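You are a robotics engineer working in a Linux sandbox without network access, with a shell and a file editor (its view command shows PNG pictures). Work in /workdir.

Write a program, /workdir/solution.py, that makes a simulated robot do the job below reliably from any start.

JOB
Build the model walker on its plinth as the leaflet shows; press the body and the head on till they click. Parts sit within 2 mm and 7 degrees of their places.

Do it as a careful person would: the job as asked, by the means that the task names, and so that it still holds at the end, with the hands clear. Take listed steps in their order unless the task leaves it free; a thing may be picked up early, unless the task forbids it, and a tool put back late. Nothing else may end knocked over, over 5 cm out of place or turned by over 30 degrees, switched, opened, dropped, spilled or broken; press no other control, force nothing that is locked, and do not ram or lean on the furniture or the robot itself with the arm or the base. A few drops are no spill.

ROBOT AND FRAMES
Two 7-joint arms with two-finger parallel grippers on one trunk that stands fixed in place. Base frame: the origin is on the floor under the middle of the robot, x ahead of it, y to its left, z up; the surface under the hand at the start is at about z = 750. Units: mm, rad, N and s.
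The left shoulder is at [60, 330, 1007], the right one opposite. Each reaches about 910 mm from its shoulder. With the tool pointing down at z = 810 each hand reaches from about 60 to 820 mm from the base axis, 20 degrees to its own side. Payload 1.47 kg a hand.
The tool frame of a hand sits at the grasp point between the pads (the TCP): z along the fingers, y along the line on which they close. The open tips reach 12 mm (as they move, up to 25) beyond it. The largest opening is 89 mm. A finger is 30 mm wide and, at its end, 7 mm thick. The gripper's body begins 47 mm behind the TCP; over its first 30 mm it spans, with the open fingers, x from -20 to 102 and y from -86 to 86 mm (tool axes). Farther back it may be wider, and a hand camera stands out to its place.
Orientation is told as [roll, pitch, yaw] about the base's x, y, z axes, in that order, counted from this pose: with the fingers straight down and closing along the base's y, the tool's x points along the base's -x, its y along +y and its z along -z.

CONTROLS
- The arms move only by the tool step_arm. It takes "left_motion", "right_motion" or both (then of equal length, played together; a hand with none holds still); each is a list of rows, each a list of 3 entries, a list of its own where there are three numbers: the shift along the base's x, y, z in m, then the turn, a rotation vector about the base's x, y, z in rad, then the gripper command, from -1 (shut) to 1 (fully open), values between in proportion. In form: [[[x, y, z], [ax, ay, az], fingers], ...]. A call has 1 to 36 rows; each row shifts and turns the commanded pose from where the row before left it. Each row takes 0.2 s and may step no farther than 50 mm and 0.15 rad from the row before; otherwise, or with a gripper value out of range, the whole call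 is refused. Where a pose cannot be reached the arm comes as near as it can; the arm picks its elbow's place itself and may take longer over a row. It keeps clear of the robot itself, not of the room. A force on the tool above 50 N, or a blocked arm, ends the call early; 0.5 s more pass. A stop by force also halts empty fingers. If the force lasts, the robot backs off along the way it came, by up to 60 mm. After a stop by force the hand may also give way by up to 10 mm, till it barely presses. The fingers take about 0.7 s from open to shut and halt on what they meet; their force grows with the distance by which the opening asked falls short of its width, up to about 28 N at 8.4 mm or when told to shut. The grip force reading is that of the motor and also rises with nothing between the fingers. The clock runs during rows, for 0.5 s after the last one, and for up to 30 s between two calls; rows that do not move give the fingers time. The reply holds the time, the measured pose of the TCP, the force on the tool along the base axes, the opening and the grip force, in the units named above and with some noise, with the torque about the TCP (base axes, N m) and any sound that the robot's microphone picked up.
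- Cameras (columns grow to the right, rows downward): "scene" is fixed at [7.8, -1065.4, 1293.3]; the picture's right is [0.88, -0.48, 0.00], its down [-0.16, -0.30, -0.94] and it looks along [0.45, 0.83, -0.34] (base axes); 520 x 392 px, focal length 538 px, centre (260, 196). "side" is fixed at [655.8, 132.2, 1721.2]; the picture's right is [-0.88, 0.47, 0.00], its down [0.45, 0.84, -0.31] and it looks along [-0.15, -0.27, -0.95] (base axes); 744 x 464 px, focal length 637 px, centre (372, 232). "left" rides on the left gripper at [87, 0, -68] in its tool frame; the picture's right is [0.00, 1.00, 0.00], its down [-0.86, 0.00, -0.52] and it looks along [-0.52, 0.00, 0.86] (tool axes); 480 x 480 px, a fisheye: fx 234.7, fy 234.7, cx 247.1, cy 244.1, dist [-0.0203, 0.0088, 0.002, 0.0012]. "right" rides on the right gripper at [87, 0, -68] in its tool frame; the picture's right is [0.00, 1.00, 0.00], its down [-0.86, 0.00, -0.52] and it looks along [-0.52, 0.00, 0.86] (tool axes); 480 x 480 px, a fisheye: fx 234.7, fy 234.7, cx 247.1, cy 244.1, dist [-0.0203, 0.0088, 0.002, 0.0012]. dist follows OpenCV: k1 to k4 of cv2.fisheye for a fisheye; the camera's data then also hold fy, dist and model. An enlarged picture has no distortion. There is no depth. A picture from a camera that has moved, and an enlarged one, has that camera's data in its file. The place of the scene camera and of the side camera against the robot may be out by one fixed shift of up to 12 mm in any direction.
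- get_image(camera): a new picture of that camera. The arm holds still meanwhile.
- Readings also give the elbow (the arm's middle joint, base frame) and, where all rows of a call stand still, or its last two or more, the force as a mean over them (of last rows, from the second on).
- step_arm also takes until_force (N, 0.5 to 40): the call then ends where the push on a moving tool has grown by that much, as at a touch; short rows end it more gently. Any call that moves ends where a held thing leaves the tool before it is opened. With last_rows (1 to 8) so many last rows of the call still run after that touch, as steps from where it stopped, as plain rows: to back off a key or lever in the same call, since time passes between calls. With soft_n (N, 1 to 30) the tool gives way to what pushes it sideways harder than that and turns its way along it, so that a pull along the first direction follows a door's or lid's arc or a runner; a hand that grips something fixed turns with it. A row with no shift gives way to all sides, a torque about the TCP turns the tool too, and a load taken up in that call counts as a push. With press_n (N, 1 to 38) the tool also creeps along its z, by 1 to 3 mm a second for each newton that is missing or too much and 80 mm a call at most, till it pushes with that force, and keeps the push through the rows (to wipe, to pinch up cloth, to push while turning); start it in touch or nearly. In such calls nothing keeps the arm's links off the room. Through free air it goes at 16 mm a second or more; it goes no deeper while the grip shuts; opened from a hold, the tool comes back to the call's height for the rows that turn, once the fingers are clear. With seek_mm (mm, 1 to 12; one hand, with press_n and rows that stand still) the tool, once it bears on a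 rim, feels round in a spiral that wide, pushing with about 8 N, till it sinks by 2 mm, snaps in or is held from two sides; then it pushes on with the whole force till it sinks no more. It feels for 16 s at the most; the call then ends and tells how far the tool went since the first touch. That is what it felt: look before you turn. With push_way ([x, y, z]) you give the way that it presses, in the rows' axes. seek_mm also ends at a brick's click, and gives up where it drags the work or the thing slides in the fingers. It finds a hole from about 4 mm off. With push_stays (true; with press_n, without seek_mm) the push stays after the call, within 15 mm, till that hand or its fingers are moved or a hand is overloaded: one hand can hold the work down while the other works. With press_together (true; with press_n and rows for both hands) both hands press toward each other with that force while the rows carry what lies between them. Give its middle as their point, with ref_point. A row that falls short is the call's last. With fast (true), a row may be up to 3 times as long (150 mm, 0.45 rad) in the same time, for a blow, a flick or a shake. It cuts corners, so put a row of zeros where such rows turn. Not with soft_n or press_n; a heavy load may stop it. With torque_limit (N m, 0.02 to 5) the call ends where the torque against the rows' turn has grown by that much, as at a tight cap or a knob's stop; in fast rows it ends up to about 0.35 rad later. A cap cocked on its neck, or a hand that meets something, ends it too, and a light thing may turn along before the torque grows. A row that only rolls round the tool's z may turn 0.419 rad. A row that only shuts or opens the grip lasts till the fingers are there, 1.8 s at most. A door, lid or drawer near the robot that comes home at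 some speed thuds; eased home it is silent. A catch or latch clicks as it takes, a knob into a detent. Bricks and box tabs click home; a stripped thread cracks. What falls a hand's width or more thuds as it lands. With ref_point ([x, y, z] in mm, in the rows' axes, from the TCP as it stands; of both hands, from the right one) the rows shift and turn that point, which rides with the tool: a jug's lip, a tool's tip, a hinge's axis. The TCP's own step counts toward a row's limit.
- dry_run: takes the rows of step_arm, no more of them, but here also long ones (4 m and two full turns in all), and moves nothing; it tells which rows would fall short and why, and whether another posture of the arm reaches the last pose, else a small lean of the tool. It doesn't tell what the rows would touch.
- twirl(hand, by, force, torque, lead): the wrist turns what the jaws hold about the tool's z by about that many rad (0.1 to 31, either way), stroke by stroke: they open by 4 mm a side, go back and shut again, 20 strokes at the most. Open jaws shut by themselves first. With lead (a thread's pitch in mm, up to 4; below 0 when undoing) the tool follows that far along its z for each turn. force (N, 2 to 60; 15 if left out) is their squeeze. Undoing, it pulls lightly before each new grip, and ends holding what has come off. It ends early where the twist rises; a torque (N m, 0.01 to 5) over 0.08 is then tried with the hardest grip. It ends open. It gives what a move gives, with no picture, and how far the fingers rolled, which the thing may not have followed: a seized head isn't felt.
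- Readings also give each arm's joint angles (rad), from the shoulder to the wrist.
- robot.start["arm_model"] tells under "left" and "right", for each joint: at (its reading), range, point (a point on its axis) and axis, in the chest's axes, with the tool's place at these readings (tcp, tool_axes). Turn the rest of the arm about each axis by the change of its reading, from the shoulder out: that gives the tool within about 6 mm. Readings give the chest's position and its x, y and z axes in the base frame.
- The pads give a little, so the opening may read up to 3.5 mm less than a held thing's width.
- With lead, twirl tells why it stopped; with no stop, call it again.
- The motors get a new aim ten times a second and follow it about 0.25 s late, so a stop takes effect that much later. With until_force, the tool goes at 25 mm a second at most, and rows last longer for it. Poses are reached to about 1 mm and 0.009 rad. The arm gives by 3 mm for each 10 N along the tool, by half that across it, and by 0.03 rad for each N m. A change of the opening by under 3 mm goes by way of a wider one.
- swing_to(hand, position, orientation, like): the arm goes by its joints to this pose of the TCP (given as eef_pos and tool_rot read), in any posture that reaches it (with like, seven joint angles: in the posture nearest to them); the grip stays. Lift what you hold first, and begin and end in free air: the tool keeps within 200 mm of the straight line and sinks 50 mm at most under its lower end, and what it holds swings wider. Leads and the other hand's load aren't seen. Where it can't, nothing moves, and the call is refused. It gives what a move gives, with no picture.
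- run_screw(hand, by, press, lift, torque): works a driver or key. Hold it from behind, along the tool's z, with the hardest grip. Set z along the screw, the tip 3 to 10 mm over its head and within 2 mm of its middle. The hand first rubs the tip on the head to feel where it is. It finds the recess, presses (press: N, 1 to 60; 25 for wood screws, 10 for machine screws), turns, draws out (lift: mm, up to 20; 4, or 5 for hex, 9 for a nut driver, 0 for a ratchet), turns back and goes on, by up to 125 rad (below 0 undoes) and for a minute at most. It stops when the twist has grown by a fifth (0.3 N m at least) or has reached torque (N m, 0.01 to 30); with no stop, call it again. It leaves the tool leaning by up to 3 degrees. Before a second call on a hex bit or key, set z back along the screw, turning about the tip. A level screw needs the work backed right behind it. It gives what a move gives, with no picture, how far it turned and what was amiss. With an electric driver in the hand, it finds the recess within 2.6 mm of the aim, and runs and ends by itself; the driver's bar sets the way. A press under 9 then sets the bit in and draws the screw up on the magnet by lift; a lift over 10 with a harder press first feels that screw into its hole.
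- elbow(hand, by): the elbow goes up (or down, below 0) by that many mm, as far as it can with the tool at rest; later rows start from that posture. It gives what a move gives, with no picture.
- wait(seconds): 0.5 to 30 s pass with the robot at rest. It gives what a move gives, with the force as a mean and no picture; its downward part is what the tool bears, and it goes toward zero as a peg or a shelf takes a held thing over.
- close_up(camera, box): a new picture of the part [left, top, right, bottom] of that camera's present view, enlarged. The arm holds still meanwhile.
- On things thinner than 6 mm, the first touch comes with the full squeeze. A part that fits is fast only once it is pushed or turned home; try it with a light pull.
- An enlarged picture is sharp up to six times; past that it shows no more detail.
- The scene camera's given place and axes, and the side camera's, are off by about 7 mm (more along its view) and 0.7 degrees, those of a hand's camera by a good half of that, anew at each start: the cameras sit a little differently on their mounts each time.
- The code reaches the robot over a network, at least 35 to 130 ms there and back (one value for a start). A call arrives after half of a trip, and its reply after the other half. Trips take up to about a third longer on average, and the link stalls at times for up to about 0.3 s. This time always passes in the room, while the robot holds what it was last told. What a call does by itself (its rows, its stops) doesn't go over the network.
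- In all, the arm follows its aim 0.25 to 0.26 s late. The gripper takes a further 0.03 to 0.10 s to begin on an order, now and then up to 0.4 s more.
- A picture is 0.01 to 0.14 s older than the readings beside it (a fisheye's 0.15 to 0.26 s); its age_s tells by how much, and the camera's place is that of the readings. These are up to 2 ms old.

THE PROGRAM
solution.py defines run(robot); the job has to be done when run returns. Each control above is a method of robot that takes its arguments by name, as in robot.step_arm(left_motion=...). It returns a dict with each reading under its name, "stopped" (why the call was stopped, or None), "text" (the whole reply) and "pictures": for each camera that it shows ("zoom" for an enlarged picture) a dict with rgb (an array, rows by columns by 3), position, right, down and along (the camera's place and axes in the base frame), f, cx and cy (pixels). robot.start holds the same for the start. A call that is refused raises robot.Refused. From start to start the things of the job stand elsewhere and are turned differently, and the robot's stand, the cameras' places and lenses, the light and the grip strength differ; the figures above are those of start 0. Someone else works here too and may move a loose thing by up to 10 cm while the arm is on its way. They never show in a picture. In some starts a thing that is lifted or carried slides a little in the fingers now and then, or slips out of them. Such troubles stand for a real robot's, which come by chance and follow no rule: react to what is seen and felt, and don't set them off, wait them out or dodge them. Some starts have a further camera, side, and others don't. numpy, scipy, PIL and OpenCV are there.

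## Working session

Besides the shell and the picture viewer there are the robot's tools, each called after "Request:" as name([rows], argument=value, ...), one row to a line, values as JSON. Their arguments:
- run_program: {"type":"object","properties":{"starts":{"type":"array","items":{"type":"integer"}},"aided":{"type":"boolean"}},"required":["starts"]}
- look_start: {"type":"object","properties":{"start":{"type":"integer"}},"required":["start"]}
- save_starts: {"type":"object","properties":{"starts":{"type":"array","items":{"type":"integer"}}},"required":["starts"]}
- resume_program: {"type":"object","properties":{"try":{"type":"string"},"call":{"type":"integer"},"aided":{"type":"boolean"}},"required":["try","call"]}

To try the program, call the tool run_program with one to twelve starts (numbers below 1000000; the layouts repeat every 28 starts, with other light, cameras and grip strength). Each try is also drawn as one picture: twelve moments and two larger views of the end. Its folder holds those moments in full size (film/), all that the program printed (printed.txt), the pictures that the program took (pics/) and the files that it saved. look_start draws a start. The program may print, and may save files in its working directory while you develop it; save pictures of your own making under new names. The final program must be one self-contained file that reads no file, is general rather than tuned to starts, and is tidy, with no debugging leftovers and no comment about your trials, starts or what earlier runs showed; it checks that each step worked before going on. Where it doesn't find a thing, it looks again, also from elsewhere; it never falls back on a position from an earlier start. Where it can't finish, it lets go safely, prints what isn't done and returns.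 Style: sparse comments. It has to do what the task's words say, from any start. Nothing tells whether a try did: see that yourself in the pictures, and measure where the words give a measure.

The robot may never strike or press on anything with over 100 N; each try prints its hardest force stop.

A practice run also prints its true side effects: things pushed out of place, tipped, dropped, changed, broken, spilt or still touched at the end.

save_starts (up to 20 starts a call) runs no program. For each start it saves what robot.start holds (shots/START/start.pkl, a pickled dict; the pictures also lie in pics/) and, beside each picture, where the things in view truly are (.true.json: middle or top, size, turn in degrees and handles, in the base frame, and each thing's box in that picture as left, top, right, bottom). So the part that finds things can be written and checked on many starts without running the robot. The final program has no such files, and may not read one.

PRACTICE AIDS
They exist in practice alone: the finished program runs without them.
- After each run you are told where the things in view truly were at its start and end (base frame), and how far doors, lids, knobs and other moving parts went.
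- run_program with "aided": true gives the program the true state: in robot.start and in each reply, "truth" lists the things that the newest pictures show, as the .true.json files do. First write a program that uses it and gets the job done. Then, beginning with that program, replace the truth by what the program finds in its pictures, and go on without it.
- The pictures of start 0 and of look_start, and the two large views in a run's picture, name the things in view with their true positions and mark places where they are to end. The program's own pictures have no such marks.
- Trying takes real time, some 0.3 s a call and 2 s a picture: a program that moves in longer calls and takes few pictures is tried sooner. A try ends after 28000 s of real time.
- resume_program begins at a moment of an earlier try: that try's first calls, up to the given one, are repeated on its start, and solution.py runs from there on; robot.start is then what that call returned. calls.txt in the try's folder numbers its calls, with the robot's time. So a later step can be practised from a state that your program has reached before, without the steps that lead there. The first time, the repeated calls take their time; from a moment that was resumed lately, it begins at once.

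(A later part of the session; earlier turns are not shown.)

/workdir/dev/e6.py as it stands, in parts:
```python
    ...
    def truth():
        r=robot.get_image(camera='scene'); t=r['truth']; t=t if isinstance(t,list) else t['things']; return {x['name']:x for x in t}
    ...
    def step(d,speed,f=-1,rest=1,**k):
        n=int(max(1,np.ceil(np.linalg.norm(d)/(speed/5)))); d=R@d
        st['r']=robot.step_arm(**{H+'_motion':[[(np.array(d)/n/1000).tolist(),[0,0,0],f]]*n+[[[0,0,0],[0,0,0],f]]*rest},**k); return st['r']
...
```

Request:
resume_program(try="027_start76", call=342, aided=true)

```text
start 76: the program ran to its end; ended at 552 s after 13 calls; force stops 0; side effects: none; picture: runs/036_start76/film.png
truly, at the start (base frame, mm): display plinth middle [484.0, 44.0, 775.0], turned -35.0 degrees; walker leg middle [476.0, -73.0, 792.0], turned -153.0 degrees; walker leg middle [436.0, -244.0, 783.0], turned 50.0 degrees; walker hip block middle [498.0, -183.0, 774.0], turned -128.0 degrees; engine pack middle [598.0, 175.0, 782.0], turned 173.0 degrees; claw arm middle [730.0, 176.0, 784.0], turned 31.0 degrees; drill arm middle [676.0, -117.0, 784.0], turned 23.0 degrees; walker body middle [623.0, 62.0, 785.0], turned 114.0 degrees; walker head middle [724.0, 120.0, 769.0], turned 5.0 degrees; cream project board middle [605.0, -29.0, 754.0], turned -93.0 degrees
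truly, at the end (base frame, mm): display plinth middle [404.0, 44.0, 766.0], turned -35.0 degrees; walker leg middle [389.0, 48.0, 801.0], turned -35.0 degrees; walker leg middle [413.0, 31.0, 801.0], turned -35.0 degrees; walker hip block middle [403.0, 41.0, 841.0], turned -35.0 degrees; engine pack middle [421.0, 67.0, 876.0], turned -35.0 degrees; claw arm middle [372.0, 50.0, 862.0], turned -35.0 degrees; drill arm middle [422.0, 15.0, 862.0], turned -34.0 degrees; walker body middle [404.0, 44.0, 873.0], turned -35.0 degrees; walker head middle [404.0, 44.0, 902.0], turned -35.0 degrees; cream project board middle [605.0, -29.0, 754.0], turned -93.0 degrees
low 0.4,-0.2,163.4 F -0,-0,0  B 0,1,107 t1 w 0,0,37 t1 y0 c -30,-13,-11 t4 y0 d 31,-14,-11 t5 y1
open 0.3,-0.1,163.4 F -1,0,0  B -1,1,107 t0 w 1,-2,37 t6 y0 c -30,-13,-11 t4 y0 d 31,-14,-11 t5 y1
press 2.4,-0.3,170.7 F -4,3,17 snap B 3,-0,107 t1 w 1,-1,29 t1 y0 c -30,-13,-10 t3 y0 d 31,-14,-12 t6 y1
back 0.4,-0.8,192.7 F -1,1,1  B 0,0,107 t0 w 0,0,29 t0 y0 c -30,-13,-11 t5 y0 d 31,-13,-11 t5 y1
```

```bash
cd /workdir && cat > dev/mkexp2.py <<'E'
import json,sys
json.dump(dict(hand='left',code='''
def arms():
    T=truth(); b=T['walker body']
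    return [np.linalg.norm(np.array(T[k]['centre'])-b['centre']) if k in T else 99 for k in('claw arm','drill arm')]
def cycles(offs,f=-1,speed=8,depth=7):
    cur=np.zeros(2); out=''; s=lambda a:'%.0f/%.0f'%tuple(a)
    if f>-1: step([0,0,0],8,f=f,rest=3)
    for off in offs:
        step([*(off-cur),0],8,f=f,rest=1); cur=np.array(off,float)
        r=step([0,0,-depth],speed,f=f,rest=2); a=arms(); q=step([0,0,depth],8,f=f,rest=1); b=arms()
        out+=' %s F%.0f %s>%s;'%(off,r[H+'_wrist_force'][2],s(a),s(b))
        if min(b)>45: break
    print(out.replace(', ',','),r[H+'_grip_force'])
'''+sys.argv[1]),open('/workdir/dev/e6.json','w'))
E
python dev/mkexp2.py 'cycles([[-.4,-.7],[-.5,-.6],[-.3,-.8]]*6,depth=8)'
```

```text
(no output)
```

Request:
resume_program(try="027_start76", call=342, aided=true)

```text
start 76: the program ran to its end; ended at 624 s after 91 calls; force stops 0; side effects: walker head is still touched; picture: runs/037_start76/film.png
truly, at the start (base frame, mm): display plinth middle [484.0, 44.0, 775.0], turned -35.0 degrees; walker leg middle [476.0, -73.0, 792.0], turned -153.0 degrees; walker leg middle [436.0, -244.0, 783.0], turned 50.0 degrees; walker hip block middle [498.0, -183.0, 774.0], turned -128.0 degrees; engine pack middle [598.0, 175.0, 782.0], turned 173.0 degrees; claw arm middle [730.0, 176.0, 784.0], turned 31.0 degrees; drill arm middle [676.0, -117.0, 784.0], turned 23.0 degrees; walker body middle [623.0, 62.0, 785.0], turned 114.0 degrees; walker head middle [724.0, 120.0, 769.0], turned 5.0 degrees; cream project board middle [605.0, -29.0, 754.0], turned -93.0 degrees
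truly, at the end (base frame, mm): display plinth middle [404.0, 44.0, 766.0], turned -35.0 degrees; walker leg middle [388.0, 48.0, 801.0], turned -35.0 degrees; walker leg middle [413.0, 31.0, 801.0], turned -35.0 degrees; walker hip block middle [402.0, 42.0, 841.0], turned -35.0 degrees; engine pack middle [420.0, 68.0, 876.0], turned -35.0 degrees; claw arm middle [335.0, 109.0, 768.0], turned 156.0 degrees; drill arm middle [421.0, 15.0, 862.0], turned -35.0 degrees; walker body middle [404.0, 44.0, 873.0], turned -35.0 degrees; walker head middle [404.0, 43.0, 915.0], turned -35.0 degrees; cream project board middle [605.0, -29.0, 754.0], turned -93.0 degrees
 [-0.4,-0.7] F3 35/35>34/35; [-0.5,-0.6] F3 36/35>37/35; [-0.3,-0.8] F2 37/35>37/35; [-0.4,-0.7] F3 37/35>36/35; [-0.5,-0.6] F3 36/35>37/35; [-0.3,-0.8] F4 37/35>37/35; [-0.4,-0.7] F4 37/35>37/35; [-0.5,-0.6] F2 37/35>37/35; [-0.3,-0.8] F3 37/35>37/35; [-0.4,-0.7] F4 141/35>141/35; [-0.5,-0.6] F3 141/35>141/35; [-0.3,-0.8] F3 141/35>141/35; [-0.4,-0.7] F3 141/35>141/35; [-0.5,-0.6] F4 141/35>141/34; [-0.3,-0.8] F3 141/34>141/34; [-0.4,-0.7] F3 142/35>141/35; [-0.5,-0.6] F3 141/35>141/35; [-0.3,-0.8] F4 141/35>141/35; 27.5
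```

```bash
cd /workdir && python dev/mkexp2.py 'cycles([[0,0],[0,-1.5],[.7,-.7],[-1.4,-.7]]*7,f=2*22.2/89-1,depth=8)'
```

```text
(no output)
```

Request:
resume_program(try="027_start76", call=342, aided=true)

```text
start 76: the program ran to its end; ended at 676 s after 142 calls; force stops 0; side effects: walker head is still touched; picture: runs/038_start76/film.png
truly, at the start (base frame, mm): display plinth middle [484.0, 44.0, 775.0], turned -35.0 degrees; walker leg middle [476.0, -73.0, 792.0], turned -153.0 degrees; walker leg middle [436.0, -244.0, 783.0], turned 50.0 degrees; walker hip block middle [498.0, -183.0, 774.0], turned -128.0 degrees; engine pack middle [598.0, 175.0, 782.0], turned 173.0 degrees; claw arm middle [730.0, 176.0, 784.0], turned 31.0 degrees; drill arm middle [676.0, -117.0, 784.0], turned 23.0 degrees; walker body middle [623.0, 62.0, 785.0], turned 114.0 degrees; walker head middle [724.0, 120.0, 769.0], turned 5.0 degrees; cream project board middle [605.0, -29.0, 754.0], turned -93.0 degrees
truly, at the end (base frame, mm): display plinth middle [404.0, 44.0, 766.0], turned -35.0 degrees; walker leg middle [388.0, 48.0, 801.0], turned -35.0 degrees; walker leg middle [413.0, 31.0, 801.0], turned -35.0 degrees; walker hip block middle [402.0, 43.0, 841.0], turned -35.0 degrees; engine pack middle [420.0, 68.0, 876.0], turned -35.0 degrees; claw arm middle [339.0, 106.0, 768.0], turned 142.0 degrees; drill arm middle [421.0, 16.0, 862.0], turned -36.0 degrees; walker body middle [404.0, 45.0, 873.0], turned -35.0 degrees; walker head middle [403.0, 46.0, 915.0], turned -35.0 degrees; cream project board middle [605.0, -29.0, 754.0], turned -93.0 degrees
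 [0,0] F2 35/35>35/35; [0,-1.5] F3 35/35>35/34; [0.7,-0.7] F3 35/35>35/35; [-1.4,-0.7] F2 37/35>37/36; [0,0] F3 37/36>37/36; [0,-1.5] F5 37/35>37/35; [0.7,-0.7] F4 37/36>37/36; [-1.4,-0.7] F4 138/34>138/35; [0,0] F4 138/35>138/35; [0,-1.5] F2 138/35>138/35; [0.7,-0.7] F4 138/35>138/35; [-1.4,-0.7] F3 137/35>138/35; [0,0] F3 138/35>138/35; [0,-1.5] F4 138/35>138/35; [0.7,-0.7] F3 138/35>138/35; [-1.4,-0.7] F3 137/35>138/36; [0,0] F4 137/35>138/35; [0,-1.5] F5 138/35>138/36; [0.7,-0.7] F3 138/35>138/35; [-1.4,-0.7] F6 139/35>138/35; [0,0] F3 138/35>138/35; [0,-1.5] F4 138/35>138/35; [0.7,-0.7] F3 138/36>138/35; [-1.4,-0.7] F5 138/36>138/36; [0,0] F2 138/36>138/37; [0,-1.5] F2 138/35>138/35; [0.7,-0.7] F3 138/36>138/36; [-1.4,-0.7] F4 138/35>138/35; 6.8
```

```bash
cd /workdir && sed -i 's/q=step(\[0,0,depth\],8,f=f,rest=1)/q=step([0,0,depth],speed,f=f,rest=1)/' dev/mkexp2.py && python dev/mkexp2.py 'cycles([[-1.4,-.7],[.9,-.7]]*10,speed=40,depth=8)'
```

```text
(no output)
```

Request:
resume_program(try="027_start76", call=342, aided=true)

```text
start 76: the program ran to its end; ended at 557 s after 31 calls; force stops 0; side effects: walker head is still touched; picture: runs/039_start76/film.png
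truly, at the start (base frame, mm): display plinth middle [484.0, 44.0, 775.0], turned -35.0 degrees; walker leg middle [476.0, -73.0, 792.0], turned -153.0 degrees; walker leg middle [436.0, -244.0, 783.0], turned 50.0 degrees; walker hip block middle [498.0, -183.0, 774.0], turned -128.0 degrees; engine pack middle [598.0, 175.0, 782.0], turned 173.0 degrees; claw arm middle [730.0, 176.0, 784.0], turned 31.0 degrees; drill arm middle [676.0, -117.0, 784.0], turned 23.0 degrees; walker body middle [623.0, 62.0, 785.0], turned 114.0 degrees; walker head middle [724.0, 120.0, 769.0], turned 5.0 degrees; cream project board middle [605.0, -29.0, 754.0], turned -93.0 degrees
truly, at the end (base frame, mm): display plinth middle [404.0, 44.0, 766.0], turned -35.0 degrees; walker leg middle [388.0, 48.0, 801.0], turned -35.0 degrees; walker leg middle [413.0, 31.0, 801.0], turned -35.0 degrees; walker hip block middle [403.0, 42.0, 841.0], turned -35.0 degrees; engine pack middle [421.0, 67.0, 876.0], turned -35.0 degrees; claw arm middle [330.0, 109.0, 764.0], turned 62.0 degrees; drill arm middle [447.0, -14.0, 779.0], turned 145.0 degrees; walker body middle [404.0, 45.0, 873.0], turned -35.0 degrees; walker head middle [406.0, 44.0, 914.0], turned -35.0 degrees; cream project board middle [605.0, -29.0, 754.0], turned -93.0 degrees
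 [-1.4,-0.7] F3 146/36>146/35; [0.9,-0.7] F4 146/35>146/35; [-1.4,-0.7] F5 147/36>146/35; [0.9,-0.7] F3 147/37>146/37; [-1.4,-0.7] F2 146/37>146/37; [0.9,-0.7] F2 147/118>146/119; 27.9
```

```bash
cd /workdir && sed -i 's/q=step(\[0,0,depth\],speed,f=f,rest=1)/q=step([0,0,depth],8,f=f,rest=1)/' dev/mkexp2.py && python dev/mkexp2.py 'cycles([[-1.4,-.7],[.9,-.7]]*10,speed=2,depth=7)'
```

```text
(no output)
```

Request:
resume_program(try="027_start76", call=342, aided=true)

```text
start 76: the program ran to its end; ended at 590 s after 36 calls; force stops 0; side effects: walker head is still touched; picture: runs/040_start76/film.png
truly, at the start (base frame, mm): display plinth middle [484.0, 44.0, 775.0], turned -35.0 degrees; walker leg middle [476.0, -73.0, 792.0], turned -153.0 degrees; walker leg middle [436.0, -244.0, 783.0], turned 50.0 degrees; walker hip block middle [498.0, -183.0, 774.0], turned -128.0 degrees; engine pack middle [598.0, 175.0, 782.0], turned 173.0 degrees; claw arm middle [730.0, 176.0, 784.0], turned 31.0 degrees; drill arm middle [676.0, -117.0, 784.0], turned 23.0 degrees; walker body middle [623.0, 62.0, 785.0], turned 114.0 degrees; walker head middle [724.0, 120.0, 769.0], turned 5.0 degrees; cream project board middle [605.0, -29.0, 754.0], turned -93.0 degrees
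truly, at the end (base frame, mm): display plinth middle [404.0, 44.0, 766.0], turned -35.0 degrees; walker leg middle [388.0, 49.0, 801.0], turned -35.0 degrees; walker leg middle [413.0, 31.0, 801.0], turned -35.0 degrees; walker hip block middle [403.0, 42.0, 841.0], turned -35.0 degrees; engine pack middle [421.0, 68.0, 876.0], turned -35.0 degrees; claw arm middle [266.0, 100.0, 761.0], turned 9.0 degrees; drill arm middle [455.0, -10.0, 780.0], turned 145.0 degrees; walker body middle [404.0, 45.0, 873.0], turned -35.0 degrees; walker head middle [403.0, 46.0, 912.0], turned -35.0 degrees; cream project board middle [605.0, -29.0, 754.0], turned -93.0 degrees
 [-1.4,-0.7] F3 35/35>35/35; [0.9,-0.7] F3 35/35>35/35; [-1.4,-0.7] F2 186/36>186/35; [0.9,-0.7] F2 187/37>186/37; [-1.4,-0.7] F2 185/37>186/37; [0.9,-0.7] F3 187/37>186/37; [-1.4,-0.7] F4 186/119>186/119; 28.3
```

```bash
cd /workdir && cat > dev/mkexp3.py <<'E'
import json,sys
json.dump(dict(hand='left',code='''
def arms():
    T=truth(); b=T['walker body']
    return [np.linalg.norm(np.array(T[k]['centre'])-b['centre']) if k in T else 99 for k in('claw arm','drill arm')]
def helix(r,depth,per,n=36):
    i=np.arange(n+1); a=i*2*np.pi/per; rad=r*np.minimum(1,np.minimum(i,n-i)/2)
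    P=np.c_[rad*np.cos(a),rad*np.sin(a),-depth*i/n]
    return robot.step_arm(left_motion=[[(d/1000).tolist(),[0,0,0],-1] for d in np.diff(P,axis=0)])
def cycles(offs,r=1.3,per=6):
    cur=np.zeros(2); out=''; s=lambda a:'%.0f/%.0f'%tuple(a)
    for off in offs:
        step([*(off-cur),-2.2],8,rest=0); cur=np.array(off,float)
        q=helix(r,3.8,per); step([0,0,-2],8,rest=2); a=arms(); step([0,0,8],8,rest=1)
        out+=' %s F%.0f %s;'%(off[0],q[H+'_wrist_force'][2],s(a))
        if min(a)>45: break
    print(out)
'''+sys.argv[1]),open('/workdir/dev/e6.json','w'))
E
python dev/mkexp3.py 'cycles([[-1.4,-.7],[.9,-.7]]*10)'
```

```text
(no output)
```

Request:
resume_program(try="027_start76", call=342, aided=true)

```text
start 76: the program ran to its end; ended at 596 s after 26 calls; force stops 0; side effects: walker head is still touched; picture: runs/041_start76/film.png
truly, at the start (base frame, mm): display plinth middle [484.0, 44.0, 775.0], turned -35.0 degrees; walker leg middle [476.0, -73.0, 792.0], turned -153.0 degrees; walker leg middle [436.0, -244.0, 783.0], turned 50.0 degrees; walker hip block middle [498.0, -183.0, 774.0], turned -128.0 degrees; engine pack middle [598.0, 175.0, 782.0], turned 173.0 degrees; claw arm middle [730.0, 176.0, 784.0], turned 31.0 degrees; drill arm middle [676.0, -117.0, 784.0], turned 23.0 degrees; walker body middle [623.0, 62.0, 785.0], turned 114.0 degrees; walker head middle [724.0, 120.0, 769.0], turned 5.0 degrees; cream project board middle [605.0, -29.0, 754.0], turned -93.0 degrees
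truly, at the end (base frame, mm): display plinth middle [404.0, 44.0, 766.0], turned -35.0 degrees; walker leg middle [388.0, 48.0, 801.0], turned -35.0 degrees; walker leg middle [413.0, 31.0, 801.0], turned -34.0 degrees; walker hip block middle [402.0, 42.0, 841.0], turned -35.0 degrees; engine pack middle [419.0, 68.0, 877.0], turned -35.0 degrees; claw arm middle [324.0, 92.0, 764.0], turned 31.0 degrees; drill arm middle [502.0, 51.0, 770.0], turned 68.0 degrees; walker body middle [404.0, 45.0, 873.0], turned -35.0 degrees; walker head middle [403.0, 45.0, 914.0], turned -35.0 degrees; cream project board middle [605.0, -29.0, 754.0], turned -93.0 degrees
 -1.4 F0 36/35; 0.9 F3 37/35; -1.4 F0 143/36; 0.9 F0 144/36; -1.4 F-1 142/144;
```

```bash
cd /workdir && cat > dev/mkexp4.py <<'E'
import json,sys
json.dump(dict(hand='left',code='''
def arms():
    T=truth(); b=T['walker body']; h=T['walker head']
    return '%.0f/%.0f'%tuple(np.linalg.norm(np.array(T[k]['centre'])-b['centre']) if k in T else 99 for k in('claw arm','drill arm')),'%s t%d'%(','.join('%.0f'%x for x in (np.array(h['centre'])-b['centre'])@R),h['tilt'])
def cycles(offs):
    cur=np.zeros(2); o=-.3; dz=0
    for off in offs:
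        step([*(off-cur),-2.5],8,rest=2); cur=np.array(off,float)
        step([0,0,0],10,f=o,rest=0); a=arms()
        step([0,0,18],40,f=o,rest=0); step([0,0,0],10,rest=0); step([0,0,-8.5],5,rest=2); f=st['r'][H+'_wrist_force'][2]; b=arms()
        step([0,0,8.5],20,rest=0); step([0,0,0],10,f=o,rest=0); step([-cur[0]-.4,-cur[1]-.7,-21.5],30,f=o,rest=2); cur=np.array([-.4,-.7]); step([0,0,0],10,rest=0); step([0,0,6],8,rest=1); c=arms()
        print(off[0],*a,'| F%.0f'%f,*b,'|',*c)
        if min(map(float,c[0].split('/')))>45 or abs(st['r'][H+'_opening']-24)>3: break
'''+sys.argv[1]),open('/workdir/dev/e6.json','w'))
E
python dev/mkexp4.py 'cycles([[-1.4,-.7],[.9,-.7]]*6)'
```

```text
(no output)
```

Request:
resume_program(try="027_start76", call=342, aided=true)

```text
start 76: the program ran to its end; ended at 637 s after 92 calls; force stops 0; side effects: none; picture: runs/042_start76/film.png
truly, at the start (base frame, mm): display plinth middle [484.0, 44.0, 775.0], turned -35.0 degrees; walker leg middle [476.0, -73.0, 792.0], turned -153.0 degrees; walker leg middle [436.0, -244.0, 783.0], turned 50.0 degrees; walker hip block middle [498.0, -183.0, 774.0], turned -128.0 degrees; engine pack middle [598.0, 175.0, 782.0], turned 173.0 degrees; claw arm middle [730.0, 176.0, 784.0], turned 31.0 degrees; drill arm middle [676.0, -117.0, 784.0], turned 23.0 degrees; walker body middle [623.0, 62.0, 785.0], turned 114.0 degrees; walker head middle [724.0, 120.0, 769.0], turned 5.0 degrees; cream project board middle [605.0, -29.0, 754.0], turned -93.0 degrees
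truly, at the end (base frame, mm): display plinth middle [404.0, 44.0, 766.0], turned -35.0 degrees; walker leg middle [388.0, 48.0, 801.0], turned -35.0 degrees; walker leg middle [413.0, 31.0, 801.0], turned -35.0 degrees; walker hip block middle [403.0, 42.0, 841.0], turned -35.0 degrees; engine pack middle [421.0, 68.0, 876.0], turned -35.0 degrees; claw arm middle [372.0, 51.0, 862.0], turned -35.0 degrees; drill arm middle [407.0, -40.0, 761.0], turned 172.0 degrees; walker body middle [405.0, 45.0, 873.0], turned -35.0 degrees; walker head middle [376.0, 66.0, 898.0], turned -35.0 degrees; cream project board middle [605.0, -29.0, 754.0], turned -93.0 degrees
-1.4 34/35 0,0,37 t6 | F4 34/36 1,1,35 t1 | 35/35 1,-1,41 t1
0.9 35/35 4,1,35 t16 | F4 34/36 5,-0,33 t26 | 35/36 3,-1,35 t24
-1.4 35/35 4,0,34 t24 | F2 35/35 1,-0,35 t11 | 35/35 -1,0,42 t10
0.9 35/35 -1,0,37 t6 | F4 34/36 -1,-1,35 t6 | 34/36 -1,1,41 t7
-1.4 34/36 -5,0,35 t15 | F3 34/36 -4,1,34 t24 | 35/35 -1,0,38 t22
0.9 35/35 3,-1,37 t0 | F0 35/35 8,1,32 t37 | 35/127 -1,-1,41 t93
-1.4 35/141 -5,0,38 t78 | F-0 35/141 -36,1,25 t8 | 35/141 -36,1,25 t8
```

```bash
cd /workdir && python dev/mkexp2.py 'cycles([[-1.4,-.7],[.9,-.7]]*12,f=2*23.6/89-1,depth=7)'
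```

```text
(no output)
```

Request:
resume_program(try="027_start76", call=342, aided=true)

```text
start 76: the program ran to its end; ended at 563 s after 27 calls; force stops 0; side effects: walker head is still touched; picture: runs/043_start76/film.png
truly, at the start (base frame, mm): display plinth middle [484.0, 44.0, 775.0], turned -35.0 degrees; walker leg middle [476.0, -73.0, 792.0], turned -153.0 degrees; walker leg middle [436.0, -244.0, 783.0], turned 50.0 degrees; walker hip block middle [498.0, -183.0, 774.0], turned -128.0 degrees; engine pack middle [598.0, 175.0, 782.0], turned 173.0 degrees; claw arm middle [730.0, 176.0, 784.0], turned 31.0 degrees; drill arm middle [676.0, -117.0, 784.0], turned 23.0 degrees; walker body middle [623.0, 62.0, 785.0], turned 114.0 degrees; walker head middle [724.0, 120.0, 769.0], turned 5.0 degrees; cream project board middle [605.0, -29.0, 754.0], turned -93.0 degrees
truly, at the end (base frame, mm): display plinth middle [404.0, 44.0, 766.0], turned -35.0 degrees; walker leg middle [388.0, 48.0, 801.0], turned -35.0 degrees; walker leg middle [413.0, 31.0, 801.0], turned -35.0 degrees; walker hip block middle [402.0, 43.0, 841.0], turned -35.0 degrees; engine pack middle [420.0, 68.0, 876.0], turned -35.0 degrees; claw arm middle [322.0, 84.0, 764.0], turned 128.0 degrees; drill arm middle [475.0, 3.0, 778.0], turned 145.0 degrees; walker body middle [404.0, 45.0, 873.0], turned -35.0 degrees; walker head middle [405.0, 48.0, 917.0], turned -35.0 degrees; cream project board middle [605.0, -29.0, 754.0], turned -93.0 degrees
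 [-1.4,-0.7] F0 35/35>35/35; [0.9,-0.7] F1 35/35>35/35; [-1.4,-0.7] F0 34/36>35/36; [0.9,-0.7] F0 35/36>35/36; [-1.4,-0.7] F0 135/126>142/126; 0.4
```

```bash
cd /workdir
cat dev/t_held.py | head -30; sed -n '1,40p' dev/t_spot.py
```

```text
"""in-hand tracks: free against pad-parallel"""
exec(open('/workdir/dev/show.py').read().split("if __name__")[0])
R=[]
for d in sys.argv[1:]:
    L=Logged(d)
    for i,f in enumerate(L.fits):
        if f['name']!='track' or not f['slack'] or f['slack'][1]!=.1: continue
        f,V,O=L.fit(i); sh=SHAPES[f['kind']]; ax=V[0].tool[:3,1]
        c=[x for x in V[0].truth if NAME.get(x['name'])==f['kind']]
        if not c: continue
        x=min(c,key=lambda x:np.linalg.norm(apply(f['T0'],sh.centre)-x['centre']))
        a=track(Thing(f['kind'],f['T0']),V,O,(3,.1)); b=track(Thing(f['kind'],squared(sh,f['T0'],ax)),V,O,(3,.1,ax))
        def e(t): return np.r_[t.centre-x['centre'],np.degrees(wrap(math.atan2(t.pose[1,0],t.pose[0,0])-np.radians(x['yaw']))) if x['tilt']<60 else 0,np.degrees(tilt(t.pose))-x['tilt'],t.agreement,t.merit]
        R.append((d,i,f['kind'],e(a),e(b),np.degrees(gap(a.pose,b.pose)[1]),gap(a.pose,b.pose,sh.centre)[0]))
pickle.dump(R,open('/tmp/held_%s.pkl'%sys.argv[1],'wb'))
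"""t_spot.py RUN v0 v1: maps from above with spots"""
exec(open('/workdir/dev/show.py').read().split("if __name__")[0])
def first_glances(L,which=0):
    n=[i for i,m in enumerate(L.meta) if 'zoom' not in L.F[i]]; return n[2*which:2*which+2]
if __name__=='__main__':
  rows=[]
  for a in sys.argv[1:]:
    run,w=(a.split(':')+['0'])[:2]; L=Logged(run); V=[L.view(n) for n in first_glances(L,int(w))]
    for v in V: balance_colours(v)
    room=Room(); room.find_sheets(V); ims=[]
    S=room.spots(V); C=room.spots(V,colours=(CLAY,),size=24)
    for v in V:
        rgb,seen=from_above(v,room.table); ims.append(np.clip(rgb*np.where(seen,1,.4)[...,None],0,255).astype(np.uint8)[::-1,::-1,::-1])
    ims.append(cv2.cvtColor(np.clip(room.bare*4,0,255).astype(np.uint8),cv2.COLOR_GRAY2BGR)[::-1,::-1])
    ims=[cv2.resize(np.ascontiguousarray(i),None,fx=1.55,fy=1.55) for i in ims]
    for im in ims:
        for P,c in((S[:14],(255,0,255)),(C[:3],(0,0,255))):
            for k,p in enumerate(P):
                u=(int((639-p[1])/CELL*1.55),int((959-p[0])/CELL*1.55)); cv2.circle(im,u,5,c,1); cv2.putText(im,str(k),(u[0]+5,u[1]),0,.35,c,1)
    rows.append(np.hstack(ims))
  cv2.imwrite('/tmp/v.png',np.vstack(rows))
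```

```bash
cd /workdir; ls; wc -l src/*.py; cat src/l_build.py
```

```text
bak
dev
pics
runs
shots
solution.py
src
start0
   187 src/a_geom.py
    81 src/b_parts.py
   175 src/c_arm.py
    98 src/d_eyes.py
   107 src/e_colour.py
   159 src/f_fit.py
   164 src/g_find.py
   151 src/h_room.py
   200 src/i_plan.py
   119 src/j_hand.py
   240 src/k_survey.py
   411 src/l_build.py
  2092 total


# ---------------------------------------------------------------- building

CLICK = 20          # N
ENTRY = 4           # the gap before a joint at which a part is lined up
EASED = 1.5         # how far short of its place an arm is let go
PATIENCE = 10       # troubles in a row, without progress, before giving up


class Builder(Scout):
    def __init__(self, robot):
        super().__init__(robot)
        self.clicked, self.reseated = set(), collections.Counter()

    def resight(self, hand, thing):
        """Measures a thing from where the hand stands; tells whether it was where it was thought to be."""
        room, before = self.room, thing.pose
        views = [hand.eye.look(thing.centre, 2.2 * thing.shape.radius + 20)]
        seen = track(thing, views, room.besides(thing), (2, .04))
        if not confirmed(seen):
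            views.insert(0, self.look_afresh(thing.centre, 2.2 * thing.shape.radius + 50, views, [hand], room.besides(thing)))
            seen = recognise([thing.kind], thing.centre, views, room.besides(thing), room.likelihood)
            if not sure(seen):
                if thing in room.loose:
                    room.remove(thing)
                raise Trouble(f'the {thing.kind} is not where it was')
        thing.pose = seen.pose
        far, turn = gap(before, thing.pose, thing.shape.centre)
        if far > 10:
            thing.failed = []
        return len(views) == 1 and far < 5 and turn < .12

    def grasp(self, hand, thing, hold):
        """Closes the hand on a thing if a close look bears the plan out."""
        thing.failed.append(hold)
        if self.use(hand).opening > hold.width + PLAY + 3:
            hand.grip(hold.width + PLAY)
        hand.travel(backed(thing.pose @ hold.tool, HOVER))
        hand.grip(hold.width + PLAY)
        if not self.resight(hand, thing):
            return False
        tool = thing.pose @ hold.tool
        if self.room.clearance(tool, hand_boxes(hold.width + PLAY, hold.width), thing) < 1:
            return False
        hand.move(backed(tool, 36), speed=60)
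        hand.probe(tool, 25)
        if gap(hand.pose, tool)[0] < 3:
            hand.grip(0)
            if abs(hand.opening - hold.width) < 4.5:
                hand.load, hand.hold, thing.failed = thing, hold, []
                self.room.remove(thing)
                return True
            hand.grip(hold.width + PLAY)
        hand.move(backed(tool, HOVER), speed=60)
        raise Trouble(f'the fingers did not close on the {thing.kind} as planned')

    def lift(self, hand):
        hand.step(LIFT[-1], speed=50)
        hand.check_load()

    def release(self, hand, k=None):
        """Lets go of a part, which is loose unless it is the plinth or has a step's number."""
        hand.check_load()
        thing, hand.load = hand.load, None
        if k or thing.kind == 'plinth':
            self.room.model[k or 0] = thing
        else:
            self.room.loose.append(thing)
        hand.grip(min(WIDEST, hand.opening + PLAY))
        end = backed(hand.pose, HOVER)
        hand.move(backed(hand.pose, 36), speed=30, rest=0)
        hand.move(end, speed=60, rest=2)

    def sight_load(self, hand):
        """Measures how a part sits in the fingers."""
        hand.check_load()
        thing, others = hand.load, self.room.besides()
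        views = [hand.eye.look(thing.centre, 2.2 * thing.shape.radius + 10)]
        closing = hand.pose[:3, 1]
        flat = track(Thing(thing.kind, squared(thing.shape, thing.pose, closing)), views, others, (3, .1, closing))
        seen = track(thing, views, others, (3, .1))
        if flat.merit > seen.merit - .05 * abs(seen.merit):
            seen = flat
        if not confirmed(seen) and not unmoved(thing, seen):
            seen = recognise([thing.kind], thing.centre, views, others,
                             lambda shape, T: np.interp(gap(T, thing.pose)[1], (.6, 2), (1, .7)))
            if not seen or not (credible(seen) or confirmed(seen)):
                raise Trouble(f'the {thing.kind} is not seen in the fingers')
        thing.pose, hand.hold = seen.pose, hand.hold._replace(tool=inv(seen.pose) @ hand.pose)

    def check_room(self, hand, goal):
        """It is trouble if the hand, as it now holds its load, could not leave it at a pose."""
        tool, width = goal @ hand.hold.tool, round(hand.opening)
        if self.room.clearance(tool, hand_boxes(width + PLAY, width)) < 0 or hand.solve(tool, spare=.05) is None:
            raise Trouble(f'the {hand.load.kind} has shifted in the fingers')

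    def set_down(self, hand, goal):
        thing = hand.load
        hand.travel(shifted(goal, LIFT[-1]) @ hand.hold.tool)
        self.sight_load(hand)
        self.check_room(hand, goal)
        tool = goal @ hand.hold.tool
        hand.probe(shifted(tool, Z * 10), 25)
        hand.probe(shifted(tool, -Z * 6), 10)
        hand.check_load()
        if thing.centre[2] > apply(goal, thing.shape.centre)[2] + 4:
            self.sight_load(hand)
        if thing.centre[2] > apply(goal, thing.shape.centre)[2] + 6:
            self.lift(hand)
            raise Trouble(f'something is in the way of the {thing.kind}')
        self.release(hand)
        self.resight(hand, thing)

    def put_away(self, hand):
        """Sets down whatever is held, at a free place."""
        thing = hand.load
        try:
            self.sight_load(hand)
        except Trouble:
            hand.check_load()
        places = free_places(self.room, self.hands, thing, thing.centre, 70)
        hand.rng.shuffle(places)
        site = next((site for site, _ in set_downs(self.room, thing, places) if best_hold([hand], (site,), [[hand.hold]])), None)
        if site:
            hand.travel(shifted(site.pose, LIFT[-1]) @ hand.hold.tool)
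        elif places:
            hand.travel(shifted(hand.pose, places[0] + Z * (thing.shape.radius + 50) - thing.centre))
        hand.probe(shifted(hand.pose, Z * (self.room.table - thing.centre[2])), 20)
        self.release(hand)

    def shift(self, thing, plan):
        if self.grasp(plan.hand, thing, plan.hold):
            self.lift(plan.hand)
            self.set_down(plan.hand, plan.goal)

    def stand_plinth(self):
        for _ in range(3):
            plan = plan_plinth(self.room, self.hands, self.room.model[0])
            if not plan:
                return
            self.shift(self.room.model[0], plan)

    def clear_away(self, things):
        """Moves the first of some things that can be moved to a free place; tells whether there was one."""
        for thing in things:
            plan = plan_aside(self.room, self.hands, thing, free_places(self.room, self.hands, thing, thing.centre, 90))
            if plan:
                self.shift(thing, plan)
                return True
        return False

    def way_in(self, k):
        """Where a part is on its way to its place, counted from there: half in, lined up, waiting, and above the model."""
        step, model = STEPS[k], self.room.model
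        lined = -(step.travel + ENTRY) * step.way
        waiting = lined + step.aside + Z * 3 * (step.way[2] < 0)
        above = waiting + Z * max(10, SHAPES[stage(model)].hull[:, 2].max() + 20 - step.place[2] - waiting[2])
        return [model[0].pose[:3, :3] @ offset for offset in (lined / 2, lined, waiting, above)]

    def bring(self, k):
        """Takes the part for a step in such a hold that it can go to its place; returns the hand."""
        room, kind = self.room, STEPS[k].kind
        for _ in range(10):
            strays = [t for t in room.loose if (np.abs(apply(inv(room.model[0].pose), t.centre)[:2]) < (60, 44)).all()]
            if self.clear_away([t for t in strays if t.kind != kind]):
                continue
            parts = [t for t in strays if t.kind == kind] or [t for t in room.loose if t.kind == kind]
            if not parts:
                raise Trouble(f'the {kind} is not to be seen')
            sites = [Site(room, t, self.place_of(k), self.way_in(k), steepest=.6, weight=1.6) for t in parts]
            options = [(plan, site.thing) for site in sites if (plan := plan_move(room, self.hands, site.thing, site))]
            if not options:
                near = {t: min(np.linalg.norm(t.centre - part.centre) for part in parts) for t in room.loose if t not in parts}
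                if not self.clear_away([t for t in sorted(near, key=near.get) if near[t] < 110]):
                    raise Trouble(f'there is no way to take the {kind}')
                continue
            plan, thing = min(options, key=lambda option: option[0].cost)
            if not plan.final:
                self.shift(thing, plan)
            elif self.grasp(plan.hand, thing, plan.hold):
                self.lift(plan.hand)
                return plan.hand
        raise Trouble(f'no good hold on the {kind} was had')

    def sight_parents(self, hand, k):
        """Measures the parts that are to carry a part; where they are hidden, the model as a whole."""
        room, held = self.room, [hand.load] * bool(hand.load)
        parents = [room.model[p] for p in STEPS[k].parents]
        views = [hand.eye.look(np.mean([t.centre for t in parents], axis=0), 2.2 * parents[0].shape.radius + 20)]
        found = [track(thing, views, room.besides(thing) + held, (2, .02)) for thing in parents]
        if all(confirmed(seen) and (seen.area > 500 or unmoved(thing, seen, 1.2, .015)) for thing, seen in zip(parents, found)):
            before = self.place_of(k)
            for thing, seen in zip(parents, found):
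                thing.pose = seen.pose
            for number, thing in room.model.items():
                if STEPS[number].parents == STEPS[k].parents:
                    thing.pose = self.place_of(k) @ inv(before) @ thing.pose
            return
        whole = Thing(stage(room.model), room.model[0].pose)
        seen = track(whole, [hand.eye.look(*self.extent())], room.loose + held, (2, .01))
        if not confirmed(seen):
            raise Trouble('the model is not where it was')
        for number, thing in room.model.items():
            thing.pose = seen.pose @ pose(STEPS[number].place)

    def sway(self, hand, k, way):
        """How far an arm, on its way in, has pushed the body over."""
        body, foot = self.room.model[STEPS[k].parents[0]], self.room.model[0].centre
        view, others = hand.eye.look(body.centre, 2.2 * body.shape.radius + 20), self.room.besides(body) + [hand.load]

        def support(by):
            return (edge_support(body.shape, turned(body.pose, np.cross(Z, way) * by / 100, foot), view, others) - .3).sum()

        return max(sorted(range(-3, 11), key=abs), key=support)

    def seated(self, k):
        """Whether a part is home, as far as a picture tells. The arms sag a little in their sockets."""
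        step, thing, place = STEPS[k], self.room.model[k], self.place_of(k)
        far, turn = gap(thing.pose, place, thing.shape.centre)
        short = offset(thing.pose, place, thing.shape)[:3] @ place[:3, :3] @ step.way
        return (short < (3 if k in ARMS else 2.5) and far < 4 and turn < .125
                and (k in self.clicked or not step.clicks))

    def push_home(self, hand, k):
        """Pushes the held part along its way in; tells whether it went in."""
        step, place = STEPS[k], self.place_of(k)
        way = place[:3, :3] @ step.way

        def left():
            hand.check_load()
            return (place @ hand.hold.tool - hand.pose)[:3, 3] @ way

        def clicked():
            return any(word in sound for sound in self.link.heard for word in ('snap', 'click'))

        if k in ARMS:
            # Drawn back a little, an arm leaves the model upright, which would else spring back and throw it out.
            hand.probe(shifted(hand.pose, way * (left() + 2)), 6, 3.5)
            hand.step(way * min(0, left() - EASED), speed=4, rest=2)
            self.sight_load(hand)
            if left() + self.sway(hand, k, way) > 4.5:
                return False
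            for _ in range(3):
                if abs(left() - EASED) > .7:
                    hand.step(way * .8 * (left() - EASED), speed=4, rest=2)
            return True
        self.link.heard.clear()
        hand.probe(shifted(hand.pose, way * (left() + 2)), 8)
        if step.clicks and left() < 5:
            for force in (CLICK, 1.5 * CLICK):
                if not clicked():
                    hand.press(way, left() + force / 2.5, force)
            if clicked() or self.reseated[k] > 1 and left() < 1:
                self.clicked.add(k)
        return k in self.clicked if step.clicks else left() < 2.5

    def aim(self, hand, k, offset):
        """Brings the held part to an offset from its place, by sight."""
        self.sight_load(hand)
        self.sight_parents(hand, k)
        place = self.place_of(k)
        self.check_room(hand, place)
        hand.settle(shifted(place, offset) @ hand.hold.tool, place[:3, :3] @ STEPS[k].way)

    def withdraw(self, hand, k):
        """Takes the held part back out of its joint and up, clear of the model."""
        _, lined, _, above = self.way_in(k)
        hand.check_load()
        out = max(0, (self.place_of(k)[:3, 3] + lined - hand.load.pose[:3, 3]) @ unit(lined))
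        hand.step(unit(lined) * out, speed=15, rest=2)
        hand.check_load()
        return (self.place_of(k)[:3, 3] + above - hand.load.pose[:3, 3]) * Z

    def insert(self, hand, k, offsets):
        """Lines the held part up by way of some offsets, pushes it home, lets go and checks it."""
        thing, lined = hand.load, self.way_in(k)[1]
        across = (self.place_of(k)[:3, :3] @ arc(Z, STEPS[k].way)).T[:2]
        try:
            for miss in (0 * X, *across, *-across, None):
                for offset in offsets:
                    self.aim(hand, k, offset)
                if self.push_home(hand, k):
                    break
                if miss is None:
                    raise Trouble(f'the {thing.kind} does not go in')
                self.withdraw(hand, k)
                offsets = [lined + miss]
        except Trouble:
            if hand.load:
                hand.step(self.withdraw(hand, k), speed=40)
            raise
        self.release(hand, k)
        self.check_seat(hand, k)

    def check_seat(self, hand, k):
        thing = self.room.model[k]
        self.sight_parents(hand, k)
        seen = track(thing, [hand.eye.look(thing.centre, 2.2 * thing.shape.radius + 20)], self.room.besides(thing))
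        if not confirmed(seen) and not unmoved(thing, seen, 4):
            raise Trouble(f'the {thing.kind} is not seen on the model')
        thing.pose = seen.pose

    def attach(self, k):
        hand = self.bring(k)
        self.clicked.discard(k)
        _, lined, waiting, above = self.way_in(k)
        hand.travel(shifted(self.place_of(k), above) @ hand.hold.tool)
        self.insert(hand, k, [waiting, lined])
        if k == ARMS[-1]:
            self.nudge(ARMS)

    def nudge(self, numbers):
        """Pushes the shoulders of arms home with the side of the shut fingers, and eases off slowly."""
        model = self.room.model
        ways = {k: model[0].pose[:3, :3] @ STEPS[k].way for k in numbers if k in model}

        def contact(k):
            return self.place_of(k) @ pose(35 * Z - 24 * STEPS[k].way)

        turns = [rot(X * lean) @ rot(Z * yaw) @ DOWN for lean in (0, -.3, .3, -.55, .55) for yaw in (0, math.pi)]
        found = ways and best_hold(self.hands, [Site(self.room, model[k], contact(k), [-12 * ways[k]]) for k in ways],
                                   [[Hold(pose(-tip_reach(6) * R[:, 2], R), 6, 0)] for R in turns])
        if not found:
            return
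        _, hand, hold = found
        above = backed(pose(middle_of([contact(k)[:3, 3] for k in ways]), contact(min(ways))[:3, :3]) @ hold.tool, HOVER + 10)
        self.use(hand).travel(above)
        hand.grip(40)
        self.sight_parents(hand, min(ways))
        hand.grip(hold.width)
        for k, way in ways.items():
            tool = contact(k) @ hold.tool
            beside = shifted(tool, -12 * way)
            hand.move(backed(beside, HOVER - 10))
            hand.probe(beside, 25)
            if gap(hand.pose, beside)[0] < 3:
                hand.probe(shifted(tool, 2 * way), 6, 4)
                hand.move(shifted(tool, -4 * way), speed=5, rest=0)
            hand.move(shifted(backed(hand.pose, HOVER - 10), -8 * way))
        hand.move(above)
        hand.grip(40)
        for k in ways:
            model[k].pose = self.place_of(k)
            self.check_seat(hand, k)

    def reseat(self, k):
        """Takes hold of a part that is on the model but not home, and pushes it in."""
        self.reseated[k] += 1
        thing = self.room.model[k]
        if k in ARMS and self.reseated[k] != 3:
            return self.nudge([k])
        sites = [Site(self.room, thing, T, self.way_in(k)[:2], steepest=.8, weight=1.6) for T in (thing.pose, self.place_of(k))]
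        found = best_hold(self.hands, sites, holds(thing.kind))
        if found and self.grasp(found[1], thing, found[2]):
            self.insert(found[1], k, [])

    def unfinished(self):
        """The numbers of the steps whose parts are not on the model, or not home."""
        model = self.room.model
        bearing = {p for k in model for p in STEPS[k].parents}
        return [k for k in range(1, len(STEPS)) if k not in model or k not in bearing and not self.seated(k)]

    def next_step(self):
        return next((k for k in self.unfinished() if k not in self.room.model or self.reseated[k] < 4), None)

    def free_hands(self):
        for hand in self.hands:
            if hand.load:
                self.put_away(hand)

    def carry_on(self):
        """Takes stock, then goes on with the leaflet's steps until a last look finds them all done."""
        self.free_hands()
        if not self.room.things:
            self.learn_cameras()
        self.survey()
        if len(self.room.model) == 1:
            self.stand_plinth()
        while True:
            while k := self.next_step():
                if k in self.room.model:
                    self.reseat(k)
                else:
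                    self.attach(k)
            self.inspect()
            if not self.next_step():
                # The arms are a loose fit and work their way out a little.
                self.nudge(ARMS)
                if not self.next_step():
                    return

    def work(self):
        best, troubles = 0, 0
        while troubles < PATIENCE:
            try:
                self.carry_on()
                break
            except Exception as trouble:
                print(f'Taking stock, as {trouble}.')
                troubles = 0 if len(self.room.model) > best else troubles + 1
                best = max(best, len(self.room.model))
        for tidy in (self.free_hands, self.free_hands, lambda: self.use(None)):
            with contextlib.suppress(Trouble):
                tidy()
        left = [STEPS[k].kind for k in self.unfinished()]
        print(f'Not done: {", ".join(left)}.' if left else 'The walker is built.')


def run(robot):
    Builder(robot).work()
```

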